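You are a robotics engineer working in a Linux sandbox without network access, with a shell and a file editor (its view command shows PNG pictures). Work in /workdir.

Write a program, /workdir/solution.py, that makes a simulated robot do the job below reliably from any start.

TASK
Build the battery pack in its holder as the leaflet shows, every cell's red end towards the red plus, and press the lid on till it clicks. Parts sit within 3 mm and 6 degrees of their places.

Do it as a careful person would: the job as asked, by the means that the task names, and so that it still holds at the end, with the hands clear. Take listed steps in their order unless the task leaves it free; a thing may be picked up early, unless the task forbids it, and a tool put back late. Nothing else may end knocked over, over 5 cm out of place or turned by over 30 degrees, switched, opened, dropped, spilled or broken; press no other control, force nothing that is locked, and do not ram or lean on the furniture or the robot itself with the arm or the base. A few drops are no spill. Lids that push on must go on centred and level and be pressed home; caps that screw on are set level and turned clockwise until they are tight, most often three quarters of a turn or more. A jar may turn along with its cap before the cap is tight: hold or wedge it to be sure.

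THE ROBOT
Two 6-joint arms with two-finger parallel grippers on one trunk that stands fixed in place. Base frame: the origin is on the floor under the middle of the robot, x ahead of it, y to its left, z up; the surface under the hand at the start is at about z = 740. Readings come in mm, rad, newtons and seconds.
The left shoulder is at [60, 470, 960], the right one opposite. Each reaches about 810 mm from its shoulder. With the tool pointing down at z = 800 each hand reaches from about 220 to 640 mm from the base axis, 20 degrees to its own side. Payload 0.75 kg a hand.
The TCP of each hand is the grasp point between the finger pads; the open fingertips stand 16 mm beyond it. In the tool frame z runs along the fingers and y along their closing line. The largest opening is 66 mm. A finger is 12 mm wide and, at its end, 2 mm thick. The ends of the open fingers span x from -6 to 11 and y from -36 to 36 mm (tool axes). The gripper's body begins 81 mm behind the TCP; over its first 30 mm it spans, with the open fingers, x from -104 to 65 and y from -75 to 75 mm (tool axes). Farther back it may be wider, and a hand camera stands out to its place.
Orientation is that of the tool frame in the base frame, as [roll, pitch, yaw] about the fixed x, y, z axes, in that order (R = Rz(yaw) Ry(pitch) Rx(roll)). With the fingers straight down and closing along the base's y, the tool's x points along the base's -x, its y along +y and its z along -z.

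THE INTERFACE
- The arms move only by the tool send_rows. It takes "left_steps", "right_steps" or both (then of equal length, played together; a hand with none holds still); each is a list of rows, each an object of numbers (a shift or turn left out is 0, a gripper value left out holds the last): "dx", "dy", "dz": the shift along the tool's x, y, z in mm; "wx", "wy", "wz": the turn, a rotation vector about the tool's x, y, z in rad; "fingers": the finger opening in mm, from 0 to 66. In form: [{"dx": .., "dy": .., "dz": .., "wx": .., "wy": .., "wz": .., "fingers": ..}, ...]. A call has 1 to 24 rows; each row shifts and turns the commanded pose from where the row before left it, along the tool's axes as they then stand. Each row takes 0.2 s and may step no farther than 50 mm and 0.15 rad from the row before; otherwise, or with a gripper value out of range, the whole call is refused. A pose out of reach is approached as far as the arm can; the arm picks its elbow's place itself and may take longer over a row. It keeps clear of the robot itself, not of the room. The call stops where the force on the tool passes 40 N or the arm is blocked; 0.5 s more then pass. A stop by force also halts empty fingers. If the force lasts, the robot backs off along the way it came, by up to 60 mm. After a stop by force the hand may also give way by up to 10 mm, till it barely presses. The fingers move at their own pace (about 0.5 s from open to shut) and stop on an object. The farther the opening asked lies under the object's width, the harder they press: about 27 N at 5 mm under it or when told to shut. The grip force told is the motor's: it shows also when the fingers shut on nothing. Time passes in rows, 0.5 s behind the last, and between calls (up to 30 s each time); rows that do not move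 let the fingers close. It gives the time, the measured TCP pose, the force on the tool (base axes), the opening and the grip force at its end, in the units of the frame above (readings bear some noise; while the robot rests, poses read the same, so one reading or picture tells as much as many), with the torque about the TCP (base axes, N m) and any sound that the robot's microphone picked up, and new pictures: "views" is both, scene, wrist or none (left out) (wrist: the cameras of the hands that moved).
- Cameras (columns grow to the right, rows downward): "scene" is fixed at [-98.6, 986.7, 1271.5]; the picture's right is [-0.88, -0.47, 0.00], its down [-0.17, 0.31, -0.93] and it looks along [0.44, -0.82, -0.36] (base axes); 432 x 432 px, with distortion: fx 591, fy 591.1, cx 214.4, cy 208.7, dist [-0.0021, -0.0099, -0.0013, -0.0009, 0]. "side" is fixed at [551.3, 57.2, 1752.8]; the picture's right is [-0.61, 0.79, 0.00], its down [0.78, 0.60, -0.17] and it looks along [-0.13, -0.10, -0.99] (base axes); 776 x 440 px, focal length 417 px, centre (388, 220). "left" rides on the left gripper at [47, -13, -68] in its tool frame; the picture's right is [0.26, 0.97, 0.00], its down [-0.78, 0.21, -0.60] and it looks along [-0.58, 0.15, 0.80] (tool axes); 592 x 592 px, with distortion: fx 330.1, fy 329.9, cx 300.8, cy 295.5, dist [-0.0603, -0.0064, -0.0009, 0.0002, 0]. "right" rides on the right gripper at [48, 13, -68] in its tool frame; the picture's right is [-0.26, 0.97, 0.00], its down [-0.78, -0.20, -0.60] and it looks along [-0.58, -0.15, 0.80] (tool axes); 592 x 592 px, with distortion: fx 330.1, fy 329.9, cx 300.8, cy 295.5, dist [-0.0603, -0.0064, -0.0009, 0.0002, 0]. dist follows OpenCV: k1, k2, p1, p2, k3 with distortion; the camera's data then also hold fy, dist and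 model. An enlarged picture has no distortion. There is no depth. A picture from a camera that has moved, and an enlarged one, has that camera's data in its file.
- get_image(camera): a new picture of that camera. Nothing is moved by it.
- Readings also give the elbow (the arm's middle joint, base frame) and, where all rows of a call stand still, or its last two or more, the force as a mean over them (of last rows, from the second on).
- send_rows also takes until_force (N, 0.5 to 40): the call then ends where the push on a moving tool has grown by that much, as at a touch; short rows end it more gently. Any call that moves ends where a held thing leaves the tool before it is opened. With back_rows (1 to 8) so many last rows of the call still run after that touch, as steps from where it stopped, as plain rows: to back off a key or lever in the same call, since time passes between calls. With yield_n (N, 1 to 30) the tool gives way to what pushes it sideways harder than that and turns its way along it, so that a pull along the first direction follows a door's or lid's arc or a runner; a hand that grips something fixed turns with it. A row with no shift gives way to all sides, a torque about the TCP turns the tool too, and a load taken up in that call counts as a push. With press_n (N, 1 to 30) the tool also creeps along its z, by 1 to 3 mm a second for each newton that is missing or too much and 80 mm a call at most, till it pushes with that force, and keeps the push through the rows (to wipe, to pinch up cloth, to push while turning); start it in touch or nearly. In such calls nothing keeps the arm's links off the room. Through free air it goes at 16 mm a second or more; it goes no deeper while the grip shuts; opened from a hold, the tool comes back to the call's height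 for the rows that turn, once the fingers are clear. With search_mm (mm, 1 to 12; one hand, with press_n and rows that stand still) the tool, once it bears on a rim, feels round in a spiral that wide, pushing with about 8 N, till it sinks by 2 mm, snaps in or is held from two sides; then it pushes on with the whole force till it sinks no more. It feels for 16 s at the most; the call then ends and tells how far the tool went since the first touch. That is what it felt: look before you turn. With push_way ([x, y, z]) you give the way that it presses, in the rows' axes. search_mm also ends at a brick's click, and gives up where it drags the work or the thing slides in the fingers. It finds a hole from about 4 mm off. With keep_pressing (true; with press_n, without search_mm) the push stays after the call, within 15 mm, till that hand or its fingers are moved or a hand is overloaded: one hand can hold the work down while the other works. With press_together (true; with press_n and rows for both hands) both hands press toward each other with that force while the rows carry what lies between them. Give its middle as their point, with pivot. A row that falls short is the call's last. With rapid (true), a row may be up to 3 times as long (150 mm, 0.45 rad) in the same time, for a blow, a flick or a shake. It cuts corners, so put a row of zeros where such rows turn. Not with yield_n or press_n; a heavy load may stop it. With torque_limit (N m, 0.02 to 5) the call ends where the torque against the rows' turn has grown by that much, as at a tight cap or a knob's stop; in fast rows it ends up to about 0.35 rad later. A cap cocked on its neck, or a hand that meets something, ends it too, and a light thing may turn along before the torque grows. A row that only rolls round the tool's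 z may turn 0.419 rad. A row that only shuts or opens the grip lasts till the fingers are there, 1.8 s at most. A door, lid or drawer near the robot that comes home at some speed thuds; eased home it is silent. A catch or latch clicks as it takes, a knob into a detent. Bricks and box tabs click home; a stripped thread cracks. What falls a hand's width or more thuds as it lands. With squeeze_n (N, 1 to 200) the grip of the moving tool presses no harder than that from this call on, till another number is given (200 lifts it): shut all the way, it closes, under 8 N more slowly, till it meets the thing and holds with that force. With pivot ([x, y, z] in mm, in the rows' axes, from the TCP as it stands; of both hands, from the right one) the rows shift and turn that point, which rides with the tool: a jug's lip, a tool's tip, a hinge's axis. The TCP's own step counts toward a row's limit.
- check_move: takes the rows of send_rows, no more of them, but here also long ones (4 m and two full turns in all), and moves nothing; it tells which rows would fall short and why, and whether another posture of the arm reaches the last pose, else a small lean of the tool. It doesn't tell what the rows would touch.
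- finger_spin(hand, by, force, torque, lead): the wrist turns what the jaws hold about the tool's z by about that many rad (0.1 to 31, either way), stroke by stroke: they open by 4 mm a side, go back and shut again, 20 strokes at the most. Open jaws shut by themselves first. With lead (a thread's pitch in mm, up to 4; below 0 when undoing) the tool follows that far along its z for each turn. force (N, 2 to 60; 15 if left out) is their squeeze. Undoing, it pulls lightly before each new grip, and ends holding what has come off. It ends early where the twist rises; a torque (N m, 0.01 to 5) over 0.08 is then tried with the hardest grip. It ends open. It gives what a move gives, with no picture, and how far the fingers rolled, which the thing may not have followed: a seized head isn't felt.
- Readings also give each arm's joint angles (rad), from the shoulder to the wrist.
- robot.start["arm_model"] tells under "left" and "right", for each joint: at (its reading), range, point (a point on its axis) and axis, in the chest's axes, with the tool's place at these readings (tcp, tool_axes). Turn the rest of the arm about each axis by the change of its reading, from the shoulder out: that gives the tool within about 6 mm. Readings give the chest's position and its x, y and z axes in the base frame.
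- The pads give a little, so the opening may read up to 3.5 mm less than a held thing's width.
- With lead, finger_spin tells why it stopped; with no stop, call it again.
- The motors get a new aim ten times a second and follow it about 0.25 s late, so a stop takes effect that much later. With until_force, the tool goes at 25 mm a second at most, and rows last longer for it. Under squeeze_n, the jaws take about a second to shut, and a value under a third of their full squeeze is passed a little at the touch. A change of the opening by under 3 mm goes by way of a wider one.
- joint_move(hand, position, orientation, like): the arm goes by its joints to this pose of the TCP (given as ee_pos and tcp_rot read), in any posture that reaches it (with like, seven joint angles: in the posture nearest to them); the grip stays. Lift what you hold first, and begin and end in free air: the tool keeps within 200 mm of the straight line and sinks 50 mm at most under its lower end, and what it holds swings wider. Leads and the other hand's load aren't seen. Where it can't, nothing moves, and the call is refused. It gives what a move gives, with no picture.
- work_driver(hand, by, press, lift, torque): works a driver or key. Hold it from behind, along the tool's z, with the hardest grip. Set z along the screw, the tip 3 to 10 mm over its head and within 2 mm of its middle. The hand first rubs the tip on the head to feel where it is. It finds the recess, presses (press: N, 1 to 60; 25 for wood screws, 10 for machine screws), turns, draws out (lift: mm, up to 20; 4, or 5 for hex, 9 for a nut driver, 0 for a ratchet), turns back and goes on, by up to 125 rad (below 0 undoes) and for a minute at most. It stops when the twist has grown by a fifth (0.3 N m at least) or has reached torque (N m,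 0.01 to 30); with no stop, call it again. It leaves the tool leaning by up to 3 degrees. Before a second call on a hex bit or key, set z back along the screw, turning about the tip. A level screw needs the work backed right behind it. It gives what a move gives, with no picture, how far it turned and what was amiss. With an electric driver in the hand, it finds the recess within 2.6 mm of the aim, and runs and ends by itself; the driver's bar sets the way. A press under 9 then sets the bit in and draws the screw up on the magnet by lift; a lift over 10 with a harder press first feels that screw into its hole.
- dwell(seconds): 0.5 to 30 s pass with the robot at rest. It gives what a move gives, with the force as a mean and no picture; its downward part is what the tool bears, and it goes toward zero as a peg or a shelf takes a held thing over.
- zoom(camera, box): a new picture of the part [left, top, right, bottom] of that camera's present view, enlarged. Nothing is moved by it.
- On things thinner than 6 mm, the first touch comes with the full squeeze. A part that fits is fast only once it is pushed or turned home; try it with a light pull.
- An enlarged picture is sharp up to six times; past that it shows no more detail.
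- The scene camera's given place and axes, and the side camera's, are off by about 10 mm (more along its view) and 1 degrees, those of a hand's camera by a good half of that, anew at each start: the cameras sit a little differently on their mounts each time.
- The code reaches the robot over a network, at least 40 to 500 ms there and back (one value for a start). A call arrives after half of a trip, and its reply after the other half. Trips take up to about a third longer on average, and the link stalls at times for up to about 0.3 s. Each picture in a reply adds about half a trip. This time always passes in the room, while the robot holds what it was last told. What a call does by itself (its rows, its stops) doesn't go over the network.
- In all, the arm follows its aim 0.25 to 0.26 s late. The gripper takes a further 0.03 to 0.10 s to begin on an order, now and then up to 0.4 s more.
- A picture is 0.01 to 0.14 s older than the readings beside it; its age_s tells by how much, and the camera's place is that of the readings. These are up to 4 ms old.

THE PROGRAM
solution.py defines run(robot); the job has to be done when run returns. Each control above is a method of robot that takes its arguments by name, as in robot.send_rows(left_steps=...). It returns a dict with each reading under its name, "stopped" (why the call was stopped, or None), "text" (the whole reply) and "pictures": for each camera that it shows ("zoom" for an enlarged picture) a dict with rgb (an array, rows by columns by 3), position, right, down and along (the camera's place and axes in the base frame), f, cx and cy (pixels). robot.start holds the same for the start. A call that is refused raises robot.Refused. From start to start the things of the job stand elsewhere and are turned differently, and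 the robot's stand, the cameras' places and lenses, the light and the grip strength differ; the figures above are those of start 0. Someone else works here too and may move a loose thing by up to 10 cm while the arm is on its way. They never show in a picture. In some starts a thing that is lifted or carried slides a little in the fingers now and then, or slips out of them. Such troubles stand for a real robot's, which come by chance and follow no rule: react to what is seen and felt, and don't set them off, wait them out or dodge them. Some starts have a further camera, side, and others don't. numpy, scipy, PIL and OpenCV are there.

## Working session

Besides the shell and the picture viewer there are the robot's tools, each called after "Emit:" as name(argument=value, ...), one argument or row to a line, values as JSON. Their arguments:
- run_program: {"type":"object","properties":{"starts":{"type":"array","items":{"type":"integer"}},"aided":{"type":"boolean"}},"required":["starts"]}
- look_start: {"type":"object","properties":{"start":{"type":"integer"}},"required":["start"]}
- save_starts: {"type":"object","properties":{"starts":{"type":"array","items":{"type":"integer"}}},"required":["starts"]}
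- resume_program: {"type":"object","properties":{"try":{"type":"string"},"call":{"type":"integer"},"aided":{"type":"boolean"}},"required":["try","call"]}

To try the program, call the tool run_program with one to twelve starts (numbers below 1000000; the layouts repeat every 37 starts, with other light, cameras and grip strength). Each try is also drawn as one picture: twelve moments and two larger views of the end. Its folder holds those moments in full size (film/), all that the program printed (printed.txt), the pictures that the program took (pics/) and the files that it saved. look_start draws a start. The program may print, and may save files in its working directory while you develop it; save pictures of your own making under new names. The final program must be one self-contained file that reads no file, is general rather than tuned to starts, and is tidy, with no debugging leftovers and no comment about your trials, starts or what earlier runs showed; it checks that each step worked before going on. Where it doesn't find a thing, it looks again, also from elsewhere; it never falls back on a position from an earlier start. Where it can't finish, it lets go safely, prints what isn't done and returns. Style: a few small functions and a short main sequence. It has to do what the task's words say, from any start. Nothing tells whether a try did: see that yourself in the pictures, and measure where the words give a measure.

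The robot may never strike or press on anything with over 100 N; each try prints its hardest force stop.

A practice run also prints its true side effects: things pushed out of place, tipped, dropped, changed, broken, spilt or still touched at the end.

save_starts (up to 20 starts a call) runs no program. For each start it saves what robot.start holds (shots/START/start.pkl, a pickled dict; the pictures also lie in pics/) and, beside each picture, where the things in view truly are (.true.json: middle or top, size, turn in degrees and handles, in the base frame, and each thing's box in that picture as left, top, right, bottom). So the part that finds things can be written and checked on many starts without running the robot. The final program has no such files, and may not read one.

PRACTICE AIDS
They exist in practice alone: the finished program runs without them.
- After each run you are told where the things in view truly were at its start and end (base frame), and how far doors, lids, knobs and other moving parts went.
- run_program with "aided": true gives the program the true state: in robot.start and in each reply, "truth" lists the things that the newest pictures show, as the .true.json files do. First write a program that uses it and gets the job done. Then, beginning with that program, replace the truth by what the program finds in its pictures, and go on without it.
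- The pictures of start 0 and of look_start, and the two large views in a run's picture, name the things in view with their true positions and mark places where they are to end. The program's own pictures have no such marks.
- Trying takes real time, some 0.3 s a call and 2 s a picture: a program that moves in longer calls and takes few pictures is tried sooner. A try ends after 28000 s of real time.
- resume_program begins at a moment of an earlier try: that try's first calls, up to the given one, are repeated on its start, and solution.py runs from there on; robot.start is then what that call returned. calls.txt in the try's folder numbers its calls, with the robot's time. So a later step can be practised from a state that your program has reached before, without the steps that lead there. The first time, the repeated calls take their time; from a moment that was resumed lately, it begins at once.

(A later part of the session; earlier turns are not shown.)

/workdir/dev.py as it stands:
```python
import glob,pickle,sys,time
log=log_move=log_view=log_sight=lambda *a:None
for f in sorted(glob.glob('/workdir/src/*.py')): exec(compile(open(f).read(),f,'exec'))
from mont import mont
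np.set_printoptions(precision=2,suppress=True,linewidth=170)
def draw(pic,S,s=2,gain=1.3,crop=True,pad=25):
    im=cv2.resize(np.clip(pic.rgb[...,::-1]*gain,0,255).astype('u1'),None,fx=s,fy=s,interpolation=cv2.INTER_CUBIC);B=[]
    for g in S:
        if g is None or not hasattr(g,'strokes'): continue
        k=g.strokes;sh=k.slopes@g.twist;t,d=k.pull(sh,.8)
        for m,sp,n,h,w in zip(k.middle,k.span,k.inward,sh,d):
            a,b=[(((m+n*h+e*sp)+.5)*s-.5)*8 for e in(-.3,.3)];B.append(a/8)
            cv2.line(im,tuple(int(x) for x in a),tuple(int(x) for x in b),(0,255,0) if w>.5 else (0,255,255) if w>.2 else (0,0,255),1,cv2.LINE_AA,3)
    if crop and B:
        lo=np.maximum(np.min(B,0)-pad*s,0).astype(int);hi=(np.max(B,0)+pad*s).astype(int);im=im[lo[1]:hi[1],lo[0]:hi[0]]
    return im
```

```bash
cd /workdir && cat src/f_arm.py src/f_world.py src/h_plan.py
```

```text
# ---------------------------------------------------------------- moving an arm

SAG = np.array([1, 1.024, 1, 1, 1, 1])
CREEP = np.array([.04, .016, .14, .02, .08, .01])
NUDGES = rigid(np.broadcast_to(np.eye(3), (15 * 15 * 25, 3, 3)), np.mgrid[-7:8, -7:8, -20:5].reshape(3, -1).T)
WEIGHTS = np.array([1, 1, .4, 50, 50, 40])
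PLAY = spread_of(.3, .3, .3, .09, .09, .09)
PINCHED = spread_of(1.8, .3, .6, 1.5, 1, .5)
ROW = ("dx", "dy", "dz", "wx", "wy", "wz")


def slack(joints):
    """How far friction keeps each joint from its aim."""
    return 1e-3 * np.array([3.1, 14.2 + 12.6 * joints[1], 8.7, 2.8, 5.2, 4.2])


class Arm:
    """An arm with soft joints, which stick within some slack of their aim and creep from there."""

    def __init__(self, world, robot, name):
        self.world, self.robot, self.name, self.side = world, robot, name, SIDES[name]
        tool = read_tool(robot.start, name)
        self.mount = inverse(tool) @ read_camera(robot.start["pictures"][name])
        self.joints = Joints(world.errors, self.side, tool)
        self.tool = Frame(world.errors, self.joints, spread=PLAY)
        self.camera = Frame(world.errors, self.tool, self.mount, spread_of(4, 4, 7, .4, .4, .4))
        self.aim, self.held, self.grips, self.parked, self.failures = self.joints.read, None, None, False, []
        self.note(robot.start)

    def note(self, reply):
        read = joints_for(self.side, read_tool(reply, self.name))
        self.tool.fade(np.exp(-length(read - self.joints.read) / .8), PLAY)
        self.joints.read, self.reply, self.opening = read, reply, reply[self.name + "_opening"]
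        self.tool.shape = hand_shape(round(self.opening, 1))

    def solve(self, tools):
        """The joint readings at which the tool truly has these poses."""
        return self.joints.reading_for(tools @ inverse(self.tool.local))

    def strain(self, tools):
        """A cost that grows near the joints' limits, and is endless past them."""
        joints = self.solve(tools)
        spare = np.minimum(joints - LOWEST, HIGHEST - joints)
        return np.where(spare.min(-1) > 0, (1 - spare / .5).clip(0) ** 2 @ (2, 2, 3, 1, 2, 1), np.inf)

    def rows(self, aim):
        for count in itertools.count(1):
            poses = [chain(self.side, joints)[0] for joints in np.linspace(self.aim, aim, count + 1)]
            steps = np.array([between(*pair) for pair in itertools.pairwise(poses)])
            if length(steps[:, :3]).max() < 45 and length(steps[:, 3:]).max() < .14:
                self.aim = aim
                return [dict(zip(ROW, step)) for step in steps.round(6).tolist()]

    def send(self, rows, **options):
        """Plays rows, and tells whether they ran to their end."""
        for first in range(0, len(rows), 24):
            self.note(self.robot.send_rows(**{self.name + "_steps": rows[first:first + 24]}, **options))
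            if self.reply["stopped"]:
                self.aim = self.joints.read
                return False
        return True

    def follow(self, path, free=True):
        """Leads the joints through readings, each aim set beyond them by the slack."""
        rows, last = [], self.joints.read
        start = last  # dev
        for joints in path:
            way = np.sign(joints - last) * (abs(joints - last) > 1.5e-3)
            taut, aim = (np.where(way, (at + way * slack(at)) / SAG, self.aim) for at in (last, joints))
            if abs(taut - self.aim).max() > .008 and abs(joints - last).max() < .08:
                rows += self.rows(taut)
            rows += self.rows(aim)
            last = np.where(way, joints, last)
        ended = self.send(rows)
        log_move(self, start, last, "F", way < 0, way != 0, free)  # dev
        if ended and free:
            miss = (self.joints.read - last) * abs(way)
            self.aim = self.aim + miss - .4 * miss.clip(-.015, .015)
        return ended

    def glide(self, *goals, free=True):
        """Goes straight from pose to pose."""
        poses = []
        for start, goal in itertools.pairwise((self.tool.place(), *goals)):
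            twist = between(start, goal)
            count = int(max(length(twist[:3]), 100 * length(twist[3:])) / 6) + 1
            poses += [start @ nudge(twist * share) for share in np.linspace(0, 1, count + 1)[1:]]
        return self.follow(self.solve(np.array(poses)), free)

    def lift(self, height):
        """Goes straight up; the first stretch may still be in touch with something."""
        start = self.tool.place()
        self.glide(raised(start, 14), free=False)
        self.glide(raised(start, height))

    def shift(self, frame, goal, free=True):
        """Takes a frame on the tool to a pose close by. The aim does not turn, which would jolt the arm."""
        start, room = self.joints.read, slack(self.joints.read)
        effect = adjoint(inverse(frame.place())) @ self.joints.motion()[:, self.joints.slot] * WEIGHTS[:, None]
        aims = joints_for(self.side, NUDGES @ chain(self.side, self.aim)[0])
        pulls = aims * SAG - start
        moves = pulls - (1 - CREEP) * pulls.clip(-room, room)
        unsure = .11 * (pulls.clip(-room, room) - (self.aim * SAG - start).clip(-room, room))
        misses = moves @ effect.T - between(frame.place(), goal) * WEIGHTS
        best = (length(misses) ** 2 + unsure ** 2 @ (effect ** 2).sum(0)).argmin()
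        ended = self.send(self.rows(aims[best]))
        log_move(self, start, start + moves[best], "S", moves[best] < 0, abs(pulls[best]) > room, free, between(goal, frame.place())[:3])  # dev
        if ended and free:
            self.aim = self.aim + np.where(abs(pulls[best]) > room, .7, .3) * (self.joints.read - start - moves[best])

    def square(self, frame, goal, tolerance):
        """Comes down on a pose anew till a frame on the tool is turned like it, to within an angle."""
        for _ in range(4):
            log("square", between(frame.place(), goal) / [1, 1, 1, DEG, DEG, DEG])  # dev
            miss = between(frame.place(), goal)
            if self.reply["stopped"] or length(miss[3:] * (.3, .5, 1)) < tolerance and length(miss[:3]) < 6:
                return
            tool = goal @ inverse(frame.place()) @ self.tool.place()
            self.glide(raised(tool, 7), tool)

    def approach(self, frame, goal, tolerance):
        """Lets a frame on the tool down to a pose in short steps; gives how far off it ends sideways."""
        for _ in range(7):
            miss = frame.place()[:3, 3] - goal[:3, 3]
            if self.reply["stopped"] or miss[2] < 1.2 and (length(miss[:2]) < tolerance or miss[2] < -1.2):
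                break
            self.shift(frame, raised(goal, max(0, miss[2] - 3)))
        return length((frame.place() - goal)[:2, 3])

    def points(self):
        """Points on the hand, and along the edges of what it holds."""
        if not self.held:
            return hand_points(self.opening)
        corners = self.held.shape.corners
        edges = np.linspace(corners, corners * (-1, 1, 1), 4).reshape(-1, 3)
        return np.r_[hand_points(self.opening), carry(self.held.local, edges)]

    def climb(self, stations):
        """Tool poses that lead up, over some stations and down to the last of them, and their cost."""
        legs = itertools.pairwise(self.solve(np.array(stations)))
        path = np.concatenate([np.linspace(a, b, int(abs(b - a).max() / .09) + 1, endpoint=False) for a, b in legs])
        tools = np.array([self.joints.place_at(joints) @ self.tool.local for joints in path] + stations[-1:])
        lifts = maximum_filter1d((55 - self.world.headroom(carry(tools, self.points())).min(1)).clip(0), 3)
        poses = [raised(tools[0], lift) for lift in np.arange(20, lifts[0], 20)]
        poses += [raised(tool, lift) for tool, lift in zip(tools, lifts)]
        poses = np.array(poses + [raised(tools[-1], lift) for lift in np.arange(0, lifts[-1], 20)[::-1]])
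        beyond = np.isinf(self.strain(poses)).sum()
        return poses, length(np.diff(poses[:, :3, 3], axis=0)).sum() + 4 * lifts.max() + 100 * beyond

    def route(self, goal):
        """The best way to a pose. It may draw back towards the robot at either end, to pass before the leaflet."""
        start, routes = self.tool.place(), []
        for first, last in itertools.product((0, 90, 180, 270), (0, 90, 180)):
            stations = [pose(x=-back) @ start for back in range(0, first + 1, 45)]
            stations += [pose(x=-back) @ goal for back in range(last, -1, -45)]
            if first + last == 0 or routes[0][0][:, 2, 3].max() > max(start[2, 3], goal[2, 3]) + 60:
                routes.append(self.climb(stations))
        best = min(range(len(routes)), key=lambda k: routes[k][1]); log("route", routes[best][0][:, 2, 3].max() - max(start[2, 3], goal[2, 3]), best, np.isinf(self.strain(routes[best][0])).sum())  # dev
        return min(routes, key=lambda route: route[1])[0]

    def travel(self, goal):
        self.parked = False
        for _ in range(3):
            ended = self.follow(self.solve(self.route(goal)))
            if self.held:
                self.check_hold()
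            if ended and length(between(self.tool.place(), goal)[:3]) < 15:
                return
            if not ended:
                self.lift(25)
        self.failures.append(goal)
        raise Setback("an arm is held up")

    def park(self):
        if not self.parked:
            self.travel(pose(290, -400 * self.side, 1000, .3 * self.side) @ DOWN)
            self.parked = True

    def fingers(self, opening):
        if not self.send([{"fingers": float(opening)}]):
            self.send([{"fingers": float(opening)}])

    def grasp(self, thing, grips):
        """Shuts the fingers, which turn a part square to their pads and centre it."""
        self.fingers(0)
        if self.opening > grips.width + 1:
            self.fingers(self.opening + 6)
            raise Setback(f"the fingers closed on more than the {thing.kind}")
        local = inverse(self.tool.place()) @ thing.place() @ grips.axes
        across = np.array([0, np.sign(local[1, 1]), 0])
        along = local[:3, 0] * (1, 0, 1) / length(local[::2, 0])
        turn = np.c_[along, across, np.cross(along, across)]
        pinched = rigid(turn, TIP - turn @ (carry(inverse(local), TIP) * (1, 0, 1)))
        thing.put(self.tool, pinched @ inverse(grips.axes), grips.spread(PINCHED))
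        self.held, self.grips = thing, grips
        log("grasp", thing.kind, self.opening, fmt(inverse(thing.local) @ DOWN), "was", fmt(grips.axes @ inverse(local) @ DOWN))  # dev

    def check_hold(self):
        if self.opening < self.grips.width / 2:
            thing, self.held = self.held, None
            thing.lose()
            raise Setback(f"the {thing.kind} is not in the hand")

# ---------------------------------------------------------------- the table

class World:
    """The things of the job, the two arms, and the room that is left between them."""

    def __init__(self, robot):
        self.errors = Filter()
        kinds = ["holder", "shell", "lid", "board", "connector", "cutout"] + 4 * ["plate"] + 9 * ["cell"]
        self.things = [Thing(self.errors, kind) for kind in kinds]
        self.holder, self.shell, self.lid = self.things[:3]
        self.holder.put(None, pose(500, 0, TABLE, -90 * DEG), spread_of(100, 100, .3, .03, .03, 20))
        for thing in self.things[1:]:
            thing.put(None, self.holder.local @ pose(yaw=90 * DEG * (thing.kind == "plate")), 0)
        self.arms = [Arm(self, robot, name) for name in SIDES]
        self.busy, self.clicked = self.arms[0], False
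        self.stands, self.bare, self.front, self.flank = [], [], 100, -220

    def known(self):
        return [thing for thing in self.things if thing.known]

    def loose(self, kinds):
        return [thing for thing in self.known() if thing.kind in kinds and not thing.seated]

    def use(self, arm):
        for other in self.arms:
            if other is not arm:
                other.park()
        self.busy = arm
        return arm

    def bound_leaflet(self, thing):
        """The leaflet is taken to stand as close as it can: beside the lid, and behind the small parts."""
        if thing is self.lid:
            corners = carry(inverse(self.holder.place()) @ thing.place(), thing.shape.corners)
            self.flank = corners[corners[:, 1] > 170, 0].max(initial=self.flank - 15) + 15
        elif thing.kind in ("connector", "cutout", "cell") and not thing.lost:
            self.bare.append(thing.place()[:3, 3])

    def headroom(self, points):
        """Heights over the table, the leaflet, the boxes beyond the tray, the robot's deck or its shoulders."""
        back, flat = inverse(self.holder.place()), points.reshape(-1, 3)
        along, across, height = carry(back, flat).T
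        front, end = self.front, 345
        for spot in carry(back, np.reshape(self.bare, (-1, 3))):
            front = np.maximum(front, min(spot[1], 135) + 30 - .2 * abs(along - spot[0]))
            end = max(end, spot[0] + 30)
        leaflet = np.minimum(1.6 * (across - front), 20 * (along - self.flank)).clip(0, 280)
        boxes = (8 * (along - end)).clip(0, 80)
        deck = (6 * (225 - flat[:, 0])).clip(0, 100)
        shoulders = (6 * (155 - length(abs(flat[:, :2]) - shoulder(-1)[:2]))).clip(0, 240)
        return (height - np.max([leaflet, boxes, deck, shoulders], 0)).reshape(points.shape[:-1])

    def clearance(self, points, ignored):
        """How far points are from the known things, up to 10 mm. The cutout topples at a touch, so it counts as larger."""
        flat = points.reshape(-1, 3)
        x, y, z = flat.T.astype("f4", order="C")
        gaps = np.full(len(flat), 10.0)
        for thing in self.known():
            if thing not in ignored:
                corners = carry(thing.place(), thing.shape.corners).astype("f4")
                low, high = corners.min(0) - 10, corners.max(0) + 10
                near = np.flatnonzero((z < high[2]) & (x > low[0]) & (x < high[0]) & (y > low[1]) & (y < high[1]))
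                local, margin = carry(inverse(thing.place()), flat[near]).T, 2.5 * (thing.kind == "cutout")
                for faces in thing.shape.faces:
                    gaps[near] = np.minimum(gaps[near], (faces[:, :3] @ local + faces[:, 3:]).max(0) - margin)
        return gaps.reshape(points.shape[:-1])

    def vacant(self, kind, place):
        """Whether a part may lie here: on the table, and not inside another."""
        middle, margin = place[:3, 3], 15 if kind in ("plate", "cell") else 5
        return (carry(inverse(self.holder.place()), middle)[1] > -250 and (kind == "lid" or self.headroom(middle) > -60)
                and min(thing.distance(middle) for thing in self.known()) > margin)

# ---------------------------------------------------------------- planning

class Grips:
    """Ways to hold a kind of part, as tool poses in its axes with a cost for each.

    The fingers close across a width about the line y = middle, or crosswise to
    that, and reach down to one of some heights, up to a shift along the part.
    The hand may lean by the pitch of a grip, and may roll about a pivot height:
    the part then turns with the pads, and is let go at such an end pose about its seat.
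    """

    def __init__(self, kind, width, lows, shift, roll, pivot, middle=0.0, crosswise=False):
        self.width, self.spare = width, 4 if kind == "cell" else 9
        self.axes = pose(y=middle, yaw=90 * DEG * crosswise)
        long, high = SHAPES[kind].high[int(crosswise)], SHAPES[kind].high[2]
        ways = []
        for face, pitch, share, low in itertools.product((0, 180), range(-49, 57, 7), np.linspace(-1, 1, 5), lows):
            tool = pose(share * shift, 0, low + 5.1 * abs(np.sin(pitch * DEG)), pitch=pitch * DEG) @ DOWN @ pose(*-TIP)
            end = carry(inverse(tool), np.array([-long, 0, high]))
            unseen = end[0] > 47 + .05 * (end[2] + 68) or end[0] < 14
            cost = (pitch - 20) ** 2 / 700 + share ** 2 + unseen + 3 * crosswise
            ways.append((self.axes @ pose(yaw=face * DEG) @ tool, cost, high - low))
        self.poses, self.costs, overlaps = map(np.array, zip(*ways))
        shares = np.array([0, -.5, .5, -1, 1])
        rises = width / 2 * abs(np.sin(shares * roll * DEG)) * (kind != "cell")
        self.rolls, leans = (np.array([self.axes @ pose(z=height + rise, roll=share * roll * DEG) @ pose(z=-height)
                                       for share, rise in zip(shares, rises)]) @ inverse(self.axes)
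                             for height in (pivot, 0 if kind == "cell" else SHAPES[kind].low[2]))
        self.risks = 3 * shares ** 2 + 3 * (5 + 2 * rises - overlaps[:, None]).clip(0) ** 2
        turns = (0, np.pi) if kind in ("connector", "cutout") else (0,)
        drops = (5, 7, 9) if kind == "cell" else (0,)
        rolls = list(zip(leans, shares))[:1 if kind in ("shell", "lid") else None]
        ends = [(pose(z=drop, yaw=turn) @ roll, 3 * share ** 2 + .4 * (drop - drops[0]))
                for roll, share in rolls for turn in turns for drop in drops]
        self.ends, self.end_costs = map(np.array, zip(*ends))
        self.slid = self.spread(spread_of(1 if kind == "lid" else 3, .3, 3, 1, 5, .5))

    def spread(self, spread):
        """A spread about the pads' plane, in the part's axes."""
        return adjoint(self.axes) @ spread @ adjoint(self.axes).T


GRIPS = {"shell": [Grips("shell", 24.5, [4.5], 20, 8, 8, middle=-LANE / 2)],
         "plate": [Grips("plate", 2, [2.3], 18, 6, -5)],
         "board": [Grips("board", 3, [1.3], 42, 8, -5)],
         "connector": [Grips("connector", 18, [2.3, -1, -4], 6, 20, -6), Grips("connector", 30, [-4], 2, 12, -6, crosswise=True)],
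         "cutout": [Grips("cutout", 10, [2.3, -.7, -3.5], 2, 20, -6), Grips("cutout", 20, [-3.5], 0, 16, -6, crosswise=True)],
         "cell": [Grips("cell", 18.2, [-3.8], 16, 16, 0)],
         "lid": [Grips("lid", 13.8, [19], 50, 12, 22)]}
RELAY, BATCH = 5.0, 3000
BULK = np.array([[-104, 0, -94], [70, 0, -85], [0, 75, -90], [0, -75, -90], [0, 0, -HAND]])
Way = collections.namedtuple("Way", "cost taking thing arm grips grip direct")


def ease(arm, places, grips, opening, ignored):
    """The cost of holding a part at each of some places with each of some grips."""
    if len(places) > 1 and len(places) * len(grips) > BATCH:
        return np.concatenate([ease(arm, half, grips, opening, ignored) for half in np.array_split(places, 2)])
    tools = places[:, None] @ grips
    costs = arm.strain(tools) + .2 * arm.strain(raised(tools, 35))
    reached = costs < np.inf
    points = carry(tools[reached], hand_points(opening))
    things, table = arm.world.clearance(points, ignored), arm.world.headroom(points)
    fingers = np.minimum(things, table)[:, :FINGER_POINTS]
    body = np.minimum(things - 8, table - 18)[:, FINGER_POINTS:] / 2
    gaps = np.minimum(fingers.min(1), body.min(1))
    costs[reached] += np.where(gaps > -3, 3 * (1 - gaps).clip(0) ** 2, np.inf)
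    for failed in arm.failures:
        apart = length(carry(tools, BULK) - carry(failed, BULK)).max(-1)
        costs += 6 * np.exp(-(apart / 45) ** 2)
    return costs


def stopovers(world, loose):
    """Poses in front of the holder where one of some like parts can be put down, and a cost for each."""
    shape, front = loose[0].shape, world.holder.place()[0, 3]
    places = np.array([pose(front - back, y, TABLE - shape.low[2], yaw * DEG) for back in (110, 135, 160)
                       for y in range(-75, 76, 25) for yaw in range(0, 360, 20)])
    line = carry(places, np.linspace((shape.low[0], 0, 0), (shape.high[0], 0, 0), 7))
    gaps = [other.distance(line) for other in world.known() if [other] != loose]
    gaps += [length((line - stand)[..., :2]) - 45 for stand in world.stands] + [250 - (front - line[..., 0])]
    room = np.min(gaps, (0, 2)) - shape.high[1]
    return places, ((28 - room) / 8).clip(0) ** 2


def plan(world, loose, seat, relay):
    """The best way to bring one of some like parts to a seat, and the stopovers with the cost of going on from each."""
    stops, crowding = stopovers(world, loose)
    holds, setting, resting, ways = list(itertools.product(world.arms, GRIPS[loose[0].kind])), {}, {}, []
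    for arm, grips in holds:
        ending = ease(arm, seat @ grips.ends, grips.poses, grips.width + grips.spare, loose).T + grips.end_costs
        setting[arm, grips] = ending.min(1)
        resting[arm, grips] = ease(arm, stops, grips.poses, grips.width + 10, loose) + grips.costs
    onward = crowding + np.min([(resting[hold] + setting[hold]).min(1) for hold in holds], 0)
    for (arm, grips), thing in itertools.product(holds, loose):
        taking = ease(arm, thing.place() @ grips.rolls, grips.poses, grips.width + 8, [thing]).T + grips.risks
        by_table = relay + (resting[arm, grips].T + onward).min(1)
        for direct, rest in ((True, setting[arm, grips] + grips.costs), (False, by_table)):
            total = taking + rest[:, None]
            grip, roll = np.unravel_index(total.argmin(), total.shape)
            ways.append(Way(total.min(), taking[grip, roll], thing, arm, grips, grips.rolls[roll] @ grips.poses[grip], direct))
    return min(ways, key=lambda way: way.cost), (stops, onward)
```

```bash
cd /workdir && cat src/a_math.py src/b_shapes.py src/d_world.py; cat devlog.py m3.py
```

```text
"""Builds the battery pack: shell, plates, electronics, cells and lid.

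The hand cameras match the known shapes of the parts against their pictures.
One Kalman filter holds where the parts are and how far the arms read wrong.
A planner chooses hand, grip and lean, and puts a part down on the way where
no single grip reaches both ends. Units are mm, rad and newtons.
"""
import collections
import functools
import itertools

import cv2
import numpy as np
from scipy.linalg import block_diag
from scipy.ndimage import maximum_filter1d
from scipy.spatial import ConvexHull
from scipy.spatial.transform import Rotation

TABLE = 740.0
DEG = np.pi / 180


class Trouble(Exception):
    """A step that could not be done."""


class Setback(Trouble):
    """A step that went wrong but can be begun again; it counts as so many tries."""

    def __init__(self, reason, tries=1):
        super().__init__(reason)
        self.tries = tries


# ---------------------------------------------------------------- poses

def spin(axis, angle):
    """Rotation matrices about the x, y or z axis (0, 1, 2)."""
    i, j = (axis + 1) % 3, (axis + 2) % 3
    turn = np.zeros(np.shape(angle) + (3, 3))
    turn[..., axis, axis] = 1
    turn[..., i, i] = turn[..., j, j] = np.cos(angle)
    turn[..., j, i] = np.sin(angle)
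    turn[..., i, j] = -np.sin(angle)
    return turn


def rigid(turn, place):
    frame = np.zeros(np.shape(turn)[:-2] + (4, 4))
    frame[..., :3, :3], frame[..., :3, 3], frame[..., 3, 3] = turn, place, 1
    return frame


def pose(x=0, y=0, z=0, yaw=0.0, pitch=0.0, roll=0.0):
    return rigid(spin(2, yaw) @ spin(1, pitch) @ spin(0, roll), (x, y, z))


def nudge(twist):
    """The pose of a shift and a rotation vector."""
    return rigid(Rotation.from_rotvec(twist[3:]).as_matrix(), twist[:3])


def between(start, end):
    """The shift and rotation vector from one pose to another, in the first one's axes."""
    step = inverse(start) @ end
    return np.r_[step[:3, 3], Rotation.from_matrix(step[:3, :3]).as_rotvec()]


def inverse(frame):
    back = frame[:3, :3].T
    return rigid(back, -back @ frame[:3, 3])


def carry(frame, points):
    """Points in the axes of a frame, or of each of many frames, given in the axes around it."""
    if frame.ndim == 2:
        return points @ frame[:3, :3].T.copy() + frame[:3, 3]
    return points @ np.swapaxes(frame[..., :3, :3], -1, -2).copy() + frame[..., None, :3, 3]


def adjoint(frame):
    turn, out = frame[:3, :3], np.zeros((6, 6))
    out[:3, :3] = out[3:, 3:] = turn
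    out[:3, 3:] = np.cross(frame[:3, 3], turn.T).T
    return out


def heading(frame):
    return np.arctan2(frame[1, 0], frame[0, 0])


def length(vectors):
    return np.linalg.norm(vectors, axis=-1)


def raised(frame, height):
    return pose(z=height) @ frame


DOWN = pose(pitch=np.pi)


# ---------------------------------------------------------------- shapes

def rectangle(x0, x1, y0, y1, z):
    return np.array([[x0, y0, z], [x1, y0, z], [x1, y1, z], [x0, y1, z]], float)


def block(x0, x1, y0, y1, z0, z1):
    return np.r_[rectangle(x0, x1, y0, y1, z0), rectangle(x0, x1, y0, y1, z1)]


def ring(x, y, z, radius, sides=12):
    angle = np.arange(sides) * 2 * np.pi / sides
    return np.c_[x + radius * np.cos(angle), y + radius * np.sin(angle), np.full(sides, z)]


def barrel(*rings):
    """Corners of a round body along x, from its (x, radius) pairs."""
    return np.concatenate([ring(0, 0, x, radius, 24)[:, [2, 0, 1]] for x, radius in rings])


def cross(x, y, z, arm, half):
    quarter = np.array([[arm, -half, 0], [arm, half, 0], [half, half, 0]])
    return np.concatenate([quarter @ spin(2, k * np.pi / 2).T for k in range(4)]) + (x, y, z)


def sides(loop, keep=slice(None)):
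    """The edges of a flat loop that runs anticlockwise as seen from outside."""
    normal = np.cross(loop, np.roll(loop, -1, 0)).sum(0)
    normals = np.broadcast_to(normal / length(normal), loop.shape)
    return np.stack([loop, np.roll(loop, -1, 0), normals], 1)[keep]


class Shape:
    """Convex solids, with the look that their outlines and edges have on the inside.

    A patch (length, width, height, look) is what stands out from above, and
    marks (points, look) tell one end from the other.
    """

    def __init__(self, solids, outlines=(), edges=(), patch=None, marks=None):
        self.solids, self.outlines, self.edges = solids, outlines, edges
        self.patch, self.marks = patch, marks
        self.faces = [np.unique(ConvexHull(s).equations.round(5), axis=0) for s in solids]
        self.low, self.high = np.concatenate(solids).min(0), np.concatenate(solids).max(0)
        self.corners, self.large = block(*np.c_[self.low, self.high].ravel()), self.high[0] > 100


PITCH, LANE, RADIUS = 69.3, 22.28, 9.1
BASE, FLOOR, RIB, WALL = 8.0, 2.5, 11.6, 12.5
LID_TOP, BAR_TOP = 17.3, 27.4
TIP = np.array([3.3, 0, 16])
RISES = (0, 2, 4, 7, 10, 14, 19, 26, 35, 45, 55)
FINGER_POINTS = 4 * len(RISES)
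ALONG, ACROSS = [0, 2], [1, 3]


def holder_shape():
    rims = [(-108, 108, -53.5, -47.9), (-108, 25.5, 47.9, 53.5), (67, 108, 47.9, 53.5),
            (-116.2, -110.6, -48, 48), (110.6, 116.2, -48, 48)]
    edges = [(sides(rectangle(-132, 132, -62.6, 62.6, BASE), ALONG), "blue"),
             (sides(rectangle(-140.3, 140.3, -54, 54, BASE), ACROSS), "blue"),
             (sides(cross(128.25, 0, BASE + .6, 8.1, 2.1)), "red"),
             (sides(rectangle(-130.35, -126.15, -8.1, 8.1, BASE + .6)), "dark")]
    edges += [(sides(ring(x, y, BASE + 1.6, 3.55)), "blue") for x in (-129.3, 129.3) for y in (-50, 50)]
    edges += [(sides(rectangle(*rim, BASE + 6.1), ALONG if k < 3 else ACROSS), "light")
              for k, rim in enumerate(rims)]
    solids = [block(-140.3, 140.3, -62.6, 62.6, 0, BASE)] + [block(*rim, BASE, BASE + 6.1) for rim in rims]
    return Shape(solids, [], edges, (280, 125, BASE, "beige"), (ring(128.25, 0, BASE, 1), "red"))


def shell_shape():
    ribs = [(x - 31.7, x + 31.7, y - .6, y + .6, RIB) for x in (-PITCH, 0, PITCH) for y in (-LANE, 0)]
    walls = [(-105, 105, *y, WALL) for y in ((-44.9, -43.7), (21.5, 23.15), (43.7, 44.9))]
    ends = [(x - .4, x + .4, -44, 44, WALL) for x in (-106.8, 106.8)]
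    stops = [(x - .6, x + .6, 24, 43, 10.5) for x in (-97.5, 17.2, 29.1, 63.45, 76.3, 100.6)]
    clamps = [(x - 4.1, x + 4.1, *y, 10.5) for x in (-88.7, 8.2) for y in ((24, 31), (35.9, 43))]
    cheeks = [(78, 99, *y, 10.5) for y in ((24, 26.8), (39.9, 43))]
    pluses = [(24.15 + x, y, FLOOR + .1) for x in (-PITCH, 0, PITCH) for y in LANE * np.arange(-1.5, 1)]
    edges = [(sides(rectangle(*top), keep), "light")
             for tops, keep in ((ribs + walls, ALONG), (stops + clamps, ACROSS),
                                (clamps[::2] + cheeks[:1], [2]), (clamps[1::2] + cheeks[1:], [0]))
             for top in tops]
    edges += [(sides(cross(*plus, 4.1, 1.1)), "red") for plus in pluses]
    solids = [block(-107.4, 107.4, -45.5, 45.5, 0, FLOOR), block(26.5, 65, 45.5, 52.5, 0, 5)]
    for x0, x1, y0, y1, z in ribs + walls + ends + stops + clamps + cheeks:
        solids.append(np.r_[rectangle(x0, x1, y0, y1, z),
                            block(x0 - .7, x1 + .7, y0 - .7, y1 + .7, FLOOR, z - 1.5)])
    outline = np.r_[block(-107.6, 107.6, -45.7, 45.7, 0, WALL - 2), rectangle(-107.1, 107.1, -44.9, 44.9, WALL)]
    return Shape(solids, [(outline, "dark")], edges, (215, 91, 8, "dark"), (np.array(pluses), "red"))


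def plate_shape():
    edges = [(sides(rectangle(-28, 28, -1, 1, 9), ALONG), "light"),
             (sides(rectangle(28, 31, -1.5, 1.5, 9), [0, 1, 2]), "light"),
             (sides(rectangle(-31, -28, -1.5, 1.5, 9), [0, 2, 3]), "light")]
    return Shape([block(-31, 31, -1, 1, -9, 9)], [], edges, (62, 2, 9, "light"))


def brick_shape(long, wide, high, look):
    body = block(-long / 2, long / 2, -wide / 2, wide / 2, -high / 2, high / 2)
    return Shape([body], [], [(sides(body[4:]), look)], (long, wide, high / 2, look))


def connector_shape():
    body = block(-15.1, 15.1, -9.1, 9.1, -9, 9)
    pins = [(sides(rectangle(x - .85, x + .85, -9, 9, 9.05), ACROSS), "gold") for x in 3.6 * np.arange(-3, 4)]
    return Shape([body], [(body, "blue")], pins, (32, 20, 2, "blue"))


def cell_shape():
    green = barrel((-32.5, RADIUS - .7), (-31.7, RADIUS), (20.6, RADIUS))
    red = barrel((20.6, RADIUS), (31.7, RADIUS), (32.5, RADIUS - .7))
    cap = np.array([[x, y, 8] for x in (24, 26, 28) for y in (-4, 0, 4)])
    return Shape([barrel((-32.4, RADIUS - .1), (32.4, RADIUS - .1))], [(green, "green"), (red, "red")],
                 [], (65, 18, 0, "vivid"), (cap, "red"))


def lid_shape():
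    body, bar = block(-110.5, 110.5, -47.8, 47.8, 0, LID_TOP), block(-69.4, 69.4, -6.9, 6.9, LID_TOP, BAR_TOP)
    label = np.array([[(x, y, LID_TOP) for x in range(-72, 73, 3)] for y in np.arange(-38, -13, 1.5)])
    return Shape([body, bar], [(body, "dark")], [(sides(bar[4:]), "light")],
                 (222, 98, 9, "dark"), (label, "print"))


def finger_section(side, opening, rise):
    """The corners of a finger so far above its tip."""
    return np.array([[x, side * (opening / 2 + y), TIP[2] - rise] for x in (-1.7 - .35 * rise, 8.5 + .2 * rise)
                     for y in (.096 * rise, 1.77 + .443 * rise)])


@functools.cache
def hand_shape(opening):
    wedges, roots = [], []
    for side in (1, -1):
        wedges.append(np.r_[finger_section(side, opening, 0), finger_section(side, opening, 55)])
        back = [[x, side * (opening / 2 + y), z] for x, z, out in ((-26, -80, 40), (28, -80, 40), (27, -45, 28))
                for y in (5.5, out)]
        roots.append(np.r_[wedges[-1][4:], back])
    return Shape(wedges + roots, [(wedge, "dark") for wedge in wedges])


def hand_points(opening):
    """Points on the fingers, the cameras and the rail, which must stay clear of things."""
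    fingers = [finger_section(side, opening, rise)[1::2] for side in (1, -1) for rise in RISES]
    body = [(x, y, z) for x, z, half in ((-104, -94, 22), (-80, -88, 22), (65, -56, 30), (45, -56, 30),
                                         (70, -85, 30), (-25, -81, 75), (30, -81, 75), (-45, -200, 45), (45, -200, 45))
            for y in np.linspace(-half, half, 5)]
    return np.concatenate(fingers + [body])


SHAPES = {"holder": holder_shape(), "shell": shell_shape(), "plate": plate_shape(),
          "board": brick_shape(110, 3, 18, "green"), "connector": connector_shape(),
          "cutout": brick_shape(20.35, 10.35, 17, "white"), "cell": cell_shape(), "lid": lid_shape()}

# ---------------------------------------------------------------- the filter

def spread_of(x, y, z, roll, pitch, yaw):
    """A covariance from deviations in mm and degrees."""
    return np.diag([x, y, z, roll * DEG, pitch * DEG, yaw * DEG]) ** 2


SHAPE_DOUBT = spread_of(.15, .15, .15, .08, .08, .08)


class Filter:
    """A Kalman filter over the small errors of all frames, six numbers for each."""

    def __init__(self):
        self.frames, self.spread = [], np.zeros((0, 0))

    def add(self, frame):
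        self.frames.append(frame)
        self.spread = np.pad(self.spread, (0, 6))
        return slice(len(self.spread) - 6, len(self.spread))

    def link(self, camera, thing):
        """How the errors move a thing, in its own axes, as a camera sees it."""
        return adjoint(inverse(thing.place())) @ (thing.motion() - camera.motion())

    def doubt(self, camera, thing):
        link = self.link(camera, thing)
        return link @ self.spread @ link.T

    def weigh(self, change, spread, camera, thing, sighting):
        """A change of the errors and their spread, with one more sighting weighed in."""
        soften = np.linalg.inv(np.eye(6) + sighting.firmness @ SHAPE_DOUBT)
        link = self.link(camera, thing)
        miss = between(sighting.place, inverse(camera.place()) @ thing.place()) + link @ change
        shared = spread @ link.T
        gain = shared @ np.linalg.inv(np.eye(6) + soften @ sighting.firmness @ link @ shared) @ soften
        spread = spread - gain @ sighting.firmness @ shared.T
        return change + gain @ (sighting.drive - sighting.firmness @ miss), (spread + spread.T) / 2

    def adjust(self, change):
        for frame in self.frames:
            frame.adjust(change[frame.slot])

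    def learn(self, camera, thing, sighting):
        done = np.zeros(len(self.spread))
        for _ in range(3):
            change, spread = self.weigh(-done, self.spread, camera, thing, sighting)
            self.adjust(change)
            done += change
        self.spread = spread


class Frame:
    """A pose that rides on another frame, or on the ground where it has no parent."""

    def __init__(self, errors, parent=None, local=None, spread=0.0):
        self.errors, self.slot = errors, errors.add(self)
        self.put(parent, local, spread)

    def put(self, parent, local, spread):
        self.parent = parent
        self.local = self.first = np.eye(4) if local is None else local
        self.errors.spread[self.slot] = self.errors.spread[:, self.slot] = 0
        self.loosen(spread)

    def loosen(self, spread):
        self.errors.spread[self.slot, self.slot] += spread

    def fade(self, keep, spread):
        """Forgets all but a share of an error that wanders about zero."""
        self.local = nudge(keep * between(np.eye(4), self.local))
        self.errors.spread[self.slot] *= keep
        self.errors.spread[:, self.slot] *= keep
        self.loosen((1 - keep ** 2) * spread)

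    def adjust(self, twist):
        self.local = self.local @ nudge(twist)

    def strayed(self):
        """All that has been learned of its error."""
        return between(self.first, self.local)

    def place(self):
        return self.parent.place() @ self.local if self.parent else self.local

    def motion(self):
        """The twist, in base axes, that each error of the filter gives this frame."""
        motion = self.parent.motion() if self.parent else np.zeros((6, len(self.errors.spread)))
        motion[:, self.slot] = adjoint(self.place())
        return motion


class Thing(Frame):
    def __init__(self, errors, kind):
        super().__init__(errors)
        self.kind, self.shape, self.seat = kind, SHAPES[kind], None
        self.known = self.lost = self.sought = self.seated = False

    def lose(self):
        """Keeps no more than the place where the thing was last."""
        log("LOST", self.kind, fmt(self.place()))  # dev
        self.put(None, self.place(), 0)
        self.known, self.lost, self.sought, self.seated = False, True, False, False

    def distance(self, points):
        """How far points are from the thing, as seen from above."""
        local = carry(inverse(self.place()), points)
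        return length((local - local.clip(self.shape.low, self.shape.high))[..., :2])

# ---------------------------------------------------------------- dev only
import pickle, time, os, traceback, sys
np.set_printoptions(precision=2, suppress=True, linewidth=200)
class Dev: things = []; calls = 0; t = 0.0; out = None; truth = {}; views = []; t0 = time.time(); base = 0
def log(*a):
    if Dev.out is None: Dev.out = open("log.txt", "a")
    print(f"[{Dev.calls}]", *[round(x, 2) if isinstance(x, float) else x for x in a], file=Dev.out, flush=True)
def fmt(P):
    r = Rotation.from_matrix(P[:3, :3]).as_euler("xyz") / DEG
    return "(%.1f %.1f %.1f | %.1f %.1f %.1f)" % (*P[:3, 3], *r)
def log_move(arm, start, goal, tag, way, moving, free, miss=""):
    r = arm.reply; I = lambda v: " ".join("%d" % round(1e3 * x) for x in v)
    log(" " + tag, arm.name[0], "t%.0f" % r["t"], "miss", I(arm.joints.read - goal), "| lag", I(arm.joints.read - arm.aim), "| F", np.round(r[arm.name + "_force"]), "step", I(goal - start), miss)
    with open("moves.pkl", "ab") as f:
        pickle.dump(dict(n=Dev.calls, arm=arm.name, tag=tag, way=way, moving=moving, free=free, start=start, goal=goal, read=arm.joints.read, aim=arm.aim, t=r["t"], F=r[arm.name + "_force"], M=r[arm.name + "_moment"], held=arm.held and arm.held.kind), f)
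def log_view(view):
    view.n = Dev.calls
    cv2.imwrite(f"v{view.n}.png", Dev.last["rgb"][..., ::-1]); pickle.dump({k: v for k, v in Dev.last.items() if k != "rgb"}, open(f"v{view.n}.pkl", "wb"))
    log("view", view.arm.name, "tool", fmt(view.arm.tool.place()), "open", view.arm.opening)
    with open("truth.pkl", "ab") as f: pickle.dump((view.n, Dev.things), f)
def log_sight(view, thing, g, ok):
    kind = thing if isinstance(thing, str) else getattr(thing, "kind", "hand")
    P = view.camera.place() @ g.place
    d = between(thing.place(), P) / [1, 1, 1, DEG, DEG, DEG] if getattr(thing, "known", kind == "hand") else ""
    log("  see" if ok else "  NOT", kind, "%.2f/%.0f" % (g.support, g.amount), "way %.1f" % getattr(g, "way", 9), fmt(P), d)
    if ok and getattr(thing, "parent", None) is view.arm.tool and view.arm.held is thing: log_truth(view, thing)
    L = []
    if hasattr(g, "strokes"):
        k = g.strokes; sh = k.slopes @ g.twist; t, w = k.pull(sh, .8)
        L = np.c_[k.middle + k.inward * sh[:, None], k.span, w].astype("f2")
    with open("sights.pkl", "ab") as f:
        pickle.dump(dict(n=view.n, arm=view.arm.name, kind=kind, ok=ok, lines=L, place=g.place, args=getattr(g, "args", None), camera=view.camera.place(), tool=view.seen(view.arm.tool.place()), opening=view.arm.opening, read=view.arm.joints.read), f)
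NAMES = dict(shell="shell", plate="plate", board="board", connector="connector", cutout="cutout", cell="cell", lid="lid")
def true_of(thing):
    c = carry(thing.place(), np.array([0, 3.3, 6.3]) * (thing.kind == "shell") + (0, 0, 13.7 * (thing.kind == "lid")))
    T = [t for t in Dev.things if NAMES[thing.kind] in t["name"].split() and "centre" in t and length(t["centre"] - c) < 20]
    if T:
        t = min(T, key=lambda t: length(t["centre"] - c)); return t["centre"] - c, t
def log_truth(view, thing):
    a = true_of(thing); b = true_of(view.world.shell)
    if a: log("  TRUE", thing.kind, "off", thing.place()[:3, :3].T @ a[0], "rel", thing.place()[:3, :3].T @ (a[0] - b[0]) if b else "-", "tilt", a[1].get("tilt"), "mine %.1f" % (np.arccos(min(1, thing.place()[2, 2])) / DEG), "yaw %.1f" % ((a[1]["yaw"] - heading(thing.place()) / DEG + 45) % 90 - 45))
_init = Sighting.__init__
def _sighting(self, picture, shape, place, spread, covers):
    names = {id(s): k for k, s in SHAPES.items()}
    self.args = (place, spread, [(names.get(id(s), "hand"), p.astype("f4"), m) for s, p, m in covers])
    _init(self, picture, shape, place, spread, covers)
Sighting.__init__ = _sighting
class Spy:
    def __init__(s, robot): s.__dict__.update(robot=robot, start=robot.start, Refused=robot.Refused)
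    def __getattr__(s, name):
        def call(**kw):
            r = getattr(s.robot, name)(**kw); Dev.calls += 1
            if name == "get_image": Dev.last = r["pictures"][kw["camera"]]
            extra = [l for l in r["text"].split("\n") if l and not l.startswith(("stops so far", "t:", "left_", "right_", "chest", "left joints", "right joints", "truth"))]
            if name == "send_rows" and ("press_n" in kw or r["stopped"]): extra = extra or ["-"]
            if extra and name != "get_image": log("TEXT", extra)
            if name == "get_image": Dev.things = r.get("truth", []) if isinstance(r.get("truth"), list) else r.get("truth", {}).get("things", [])
            return r
        return call
def checkpoint(world, tag):
    robots = [a.robot for a in world.arms]
    state = dict(spread=world.errors.spread, frames=[], arms=[], tag=tag, world={k: v for k, v in world.__dict__.items() if k not in ("errors", "things", "holder", "shell", "lid", "arms", "busy")})
    F = world.errors.frames
    for f in F:
        state["frames"].append({k: (F.index(v) if k == "parent" and v else (F.index(v[0]), v[1]) if k == "seat" and v else v) for k, v in f.__dict__.items() if k not in ("errors", "shape", "slot")})
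    for a in world.arms:
        state["arms"].append(dict(aim=a.aim, parked=a.parked, mount=a.mount, held=F.index(a.held) if a.held else None, failures=[]))
    pickle.dump(state, open(f"ck{Dev.calls}.pkl", "wb")); log("CHECKPOINT", tag, "real", round(time.time() - Dev.t0), "cpu", round(time.process_time()))
def restore(robot, path):
    state = pickle.load(open(path, "rb")) if isinstance(path, str) else path
    for n in SIDES:
        if n not in robot.start["pictures"]: robot.start["pictures"][n] = dict(position=np.zeros(3), right=[1, 0, 0], down=[0, 1, 0], along=[0, 0, 1])
    world = World(robot); F = world.errors.frames; world.errors.spread = state["spread"]; world.__dict__.update(state["world"])
    for f, d in zip(F, state["frames"]):
        f.__dict__.update(d); f.parent = None if d["parent"] is None else F[d["parent"]]
        if d.get("seat"): f.seat = F[d["seat"][0]], d["seat"][1]
    for a, d in zip(world.arms, state["arms"]):
        a.__dict__.update(d); a.held = None if d["held"] is None else F[d["held"]]
    return world
def report(world):
    for a in world.arms: log(a.name, "offset", (1e3 * a.joints.offset).round(), "sd", (1e3 * np.sqrt(np.diag(world.errors.spread)[a.joints.slot])).round(1), "mount", between(a.mount, a.camera.local) / [1, 1, 1, DEG, DEG, DEG], "sd", np.sqrt(np.diag(world.errors.spread)[a.camera.slot]) / [1, 1, 1, DEG, DEG, DEG])
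    for t in world.things: log(t.kind, t.known, t.seated, fmt(t.place()), fmt(inverse(world.shell.place()) @ t.place()) if t.seated else "")
def run(robot):
    robot = Spy(robot); done = 0
    try:
        if RESUME:
            world = restore(robot, RESUME); done = sum(t.seated for t in world.things); Dev.calls = int(RESUME.split("ck")[-1][:-4])
        else:
            world = World(robot)
            calibration = Calibration(world)
            for arm in world.arms: calibration.learn(arm)
            survey(world)
            checkpoint(world, "surveyed"); report(world)
        for k, (kind, base, local) in enumerate(seats(world)):
            if done <= k < UPTO:
                install(world, kind, base, local)
                checkpoint(world, kind)
        if UPTO > 17:
            log("INSPECT")
            inspect(world)
            install(world, "lid", world.shell, pose(z=7)); checkpoint(world, "lid")
    except Exception: print(traceback.format_exc()[-300:]); log(traceback.format_exc())
    try: finish(world)
    except Exception: log(traceback.format_exc())
    report(world); print("seated", sum(t.seated for t in world.things), "calls", Dev.calls)
```

```bash
cd /workdir && cat lg.sh; cat d3.py; cat d4.py; cat replay.py; ls -d tries/032* 2>/dev/null || ls
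```

```text
#!/bin/bash
# lg.sh run from to [pattern] : short log
awk -F'[][]' -v a=$2 -v b=$3 '$2>=a && $2<=b' /workdir/runs/$1/log.txt | grep -E "${4:-.}" | grep -vE "${5:-zzzz}" | sed 's/way 9.0 //; s/  */ /g' | cut -c1-${W:-150}
from replay import *
import dev,glob
src=open('devlog.py').read(); exec(src[src.index('def restore'):src.index('def report')])
fm=lambda P:np.r_[P[:3,3],Rotation.from_matrix(P[:3,:3]).as_euler('xyz')/DEG].round(1)
dev.fmt=fm; dev.log=lambda *a:None; dev.log_sight=lambda *a:None
for run in sorted(glob.glob('runs/03[01]_start*')):
    name=run[5:]; r=Rec(name); L=open(run+'/log.txt').read(); cks=sorted(int(f.split('ck')[-1][:-4]) for f in glob.glob(run+'/ck*.pkl')); out=[]
    for kind in ('shell','lid'):
        m=re.search(r'\[(\d+)\] PLAN %s (\S+)'%kind,L)
        if not m or m[2]=='inf': continue
        n0=int(m[1]); ck=max(c for c in cks if c<=n0); n=min(v for v in r.views if v>n0)
        w=restore(r,f'{run}/ck{ck}.pkl'); th=getattr(w,kind); t=time.time(); v=r.view(w,n); th.loosen(spread_of(.7,.7,.5,.1,.1,.5))
        g=v.match(th,MOVED); out.append('%s %s %.2f/%.0f %.1fs'%(kind,v.moved(th),g.support,g.amount,time.time()-t))
    print(name,out,flush=True)
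r=Rec('031_start158'); w=restore(r,'runs/031_start158/ck257.pkl'); r.view(w,86).find('lid',w.holder.place()[:3,3]+(170,240,0)); print(w.lid.known,fm(w.lid.place()),w.flank)
from replay import *
import dev,glob
src=open('devlog.py').read(); exec(src[src.index('def restore'):src.index('def report')])
fm=lambda P:np.r_[P[:3,3],Rotation.from_matrix(P[:3,:3]).as_euler('xyz')/DEG].round(1)
dev.fmt=fm; dev.log=lambda *a:None; dev.log_sight=lambda *a:None
for name,ns in (('031_start158',(76,80,86)),('031_start174',(75,79,85))):
    r=Rec(name); ck=min(int(f.split('ck')[-1][:-4]) for f in glob.glob(f'runs/{name}/ck*.pkl'))
    w=restore(r,f'runs/{name}/ck{ck}.pkl')
    for n in ns:
        r.view(w,n).find('lid',w.holder.place()[:3,3]+(170,240,0)); print(n,w.lid.known,fm(w.lid.place()),w.flank)
# confirm from proper views
for name,ck0,n in (('031_start176',910,931),('031_start176',910,943),('031_start167',932,955)):
    r=Rec(name); ck=max(c for c in (int(f.split('ck')[-1][:-4]) for f in glob.glob(f'runs/{name}/ck*.pkl')) if c<=ck0)
    w=restore(r,f'runs/{name}/ck{ck}.pkl'); confirm(r.view(w,n),w.lid); print('confirmed',fm(w.lid.place()))
# offline access to recorded views
import os; os.environ['OMP_NUM_THREADS']=os.environ['OPENBLAS_NUM_THREADS']='1'
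from dev import *
import show,re,dev
class Rec:
    def __init__(s,run):
        s.run=run; s.views={}; s.S=show.sights(run)
        for l in open(f'/workdir/runs/{run}/log.txt'):
            m=re.match(r'\[(\d+)\] view (\w+) .* open ([\d.]+)',l)
            if m: s.views[int(m[1])]=(m[2],float(m[3]))
        s.start=pickle.load(open(f"/workdir/shots/{int(run.split('start')[1])%37}/start.pkl",'rb'))
    def data(s,n):
        d=pickle.load(open(f'/workdir/runs/{s.run}/v{n}.pkl','rb')); d['rgb']=cv2.imread(f'/workdir/runs/{s.run}/v{n}.png')[...,::-1].copy(); return d
    def dwell(s,seconds): return s.reply
    def get_image(s,camera): return {'pictures':{camera:s.data(s.n)}}
    def view(s,w,n):
        name,op=s.views[n]; arm=w.arms[name=='right']; s.n=n; T=chain(arm.side,next(g for g in s.S if g['n']==n)['read'])[0]; arm.robot=s
        s.reply={name+'_ee_pos':T[:3,3],name+'_tcp_rot':Rotation.from_matrix(T[:3,:3]).as_euler('xyz'),name+'_opening':op}; return View(arm)
    def kinds(s,n): return [(g['kind'],g['ok']) for g in s.S if g['n']==n]
a15.py
a16.py
a17.py
b1.py
b10.py
b2.py
b3.py
b4.py
b5.py
b6.py
b7.py
b8.py
b9.py
ba.pkl
ba.py
ba2.py
ba3.py
ba3x.py
ba4.py
c1.py
c10.py
c11.py
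c2.py
c3.py
c4.py
c5.py
c6.py
c7.py
c8.py
c9.py
cal1.py
cand.py
cmp.py
crop.py
d1.py
d2.py
d3.py
d4.py
d5.py
d6.py
dev.py
devlog.py
e1.py
e2.py
ex.py
feat.py
feat2.py
fr.py
geo.pkl
geo.py
gfit.py
hist.py
ins.py
ins2.py
ins3.py
kin.py
lay.pkl
lay.py
lay2.py
lays.py
lfit.py
lg.sh
m1.py
m2.py
m3.py
m4.py
m5.py
m6.py
m7.py
mk.sh
mock.py
mock2.py
mont.py
old
orth.py
p1.py
p2.py
pics
plant.py
replay.py
rs.py
runs
s1.py
sec.py
shots
show.py
slide.py
solution.py
src
src_v1
src_v2
src_v3
src_v4
src_v5
src_v6
src_v7
src_v8
src_v9
st.py
start0
sub.py
t.py
t10.py
t11.py
t12.py
t13.py
t14.py
t15.py
t16.py
t2.py
t3.py
t4.py
t5.py
t6.py
t7.py
t8.py
t9.py
tmp
top.py
top2.py
top3.py
tp2.py
tplan.py
tr.py
tri.py
tsim.py
z.py
```

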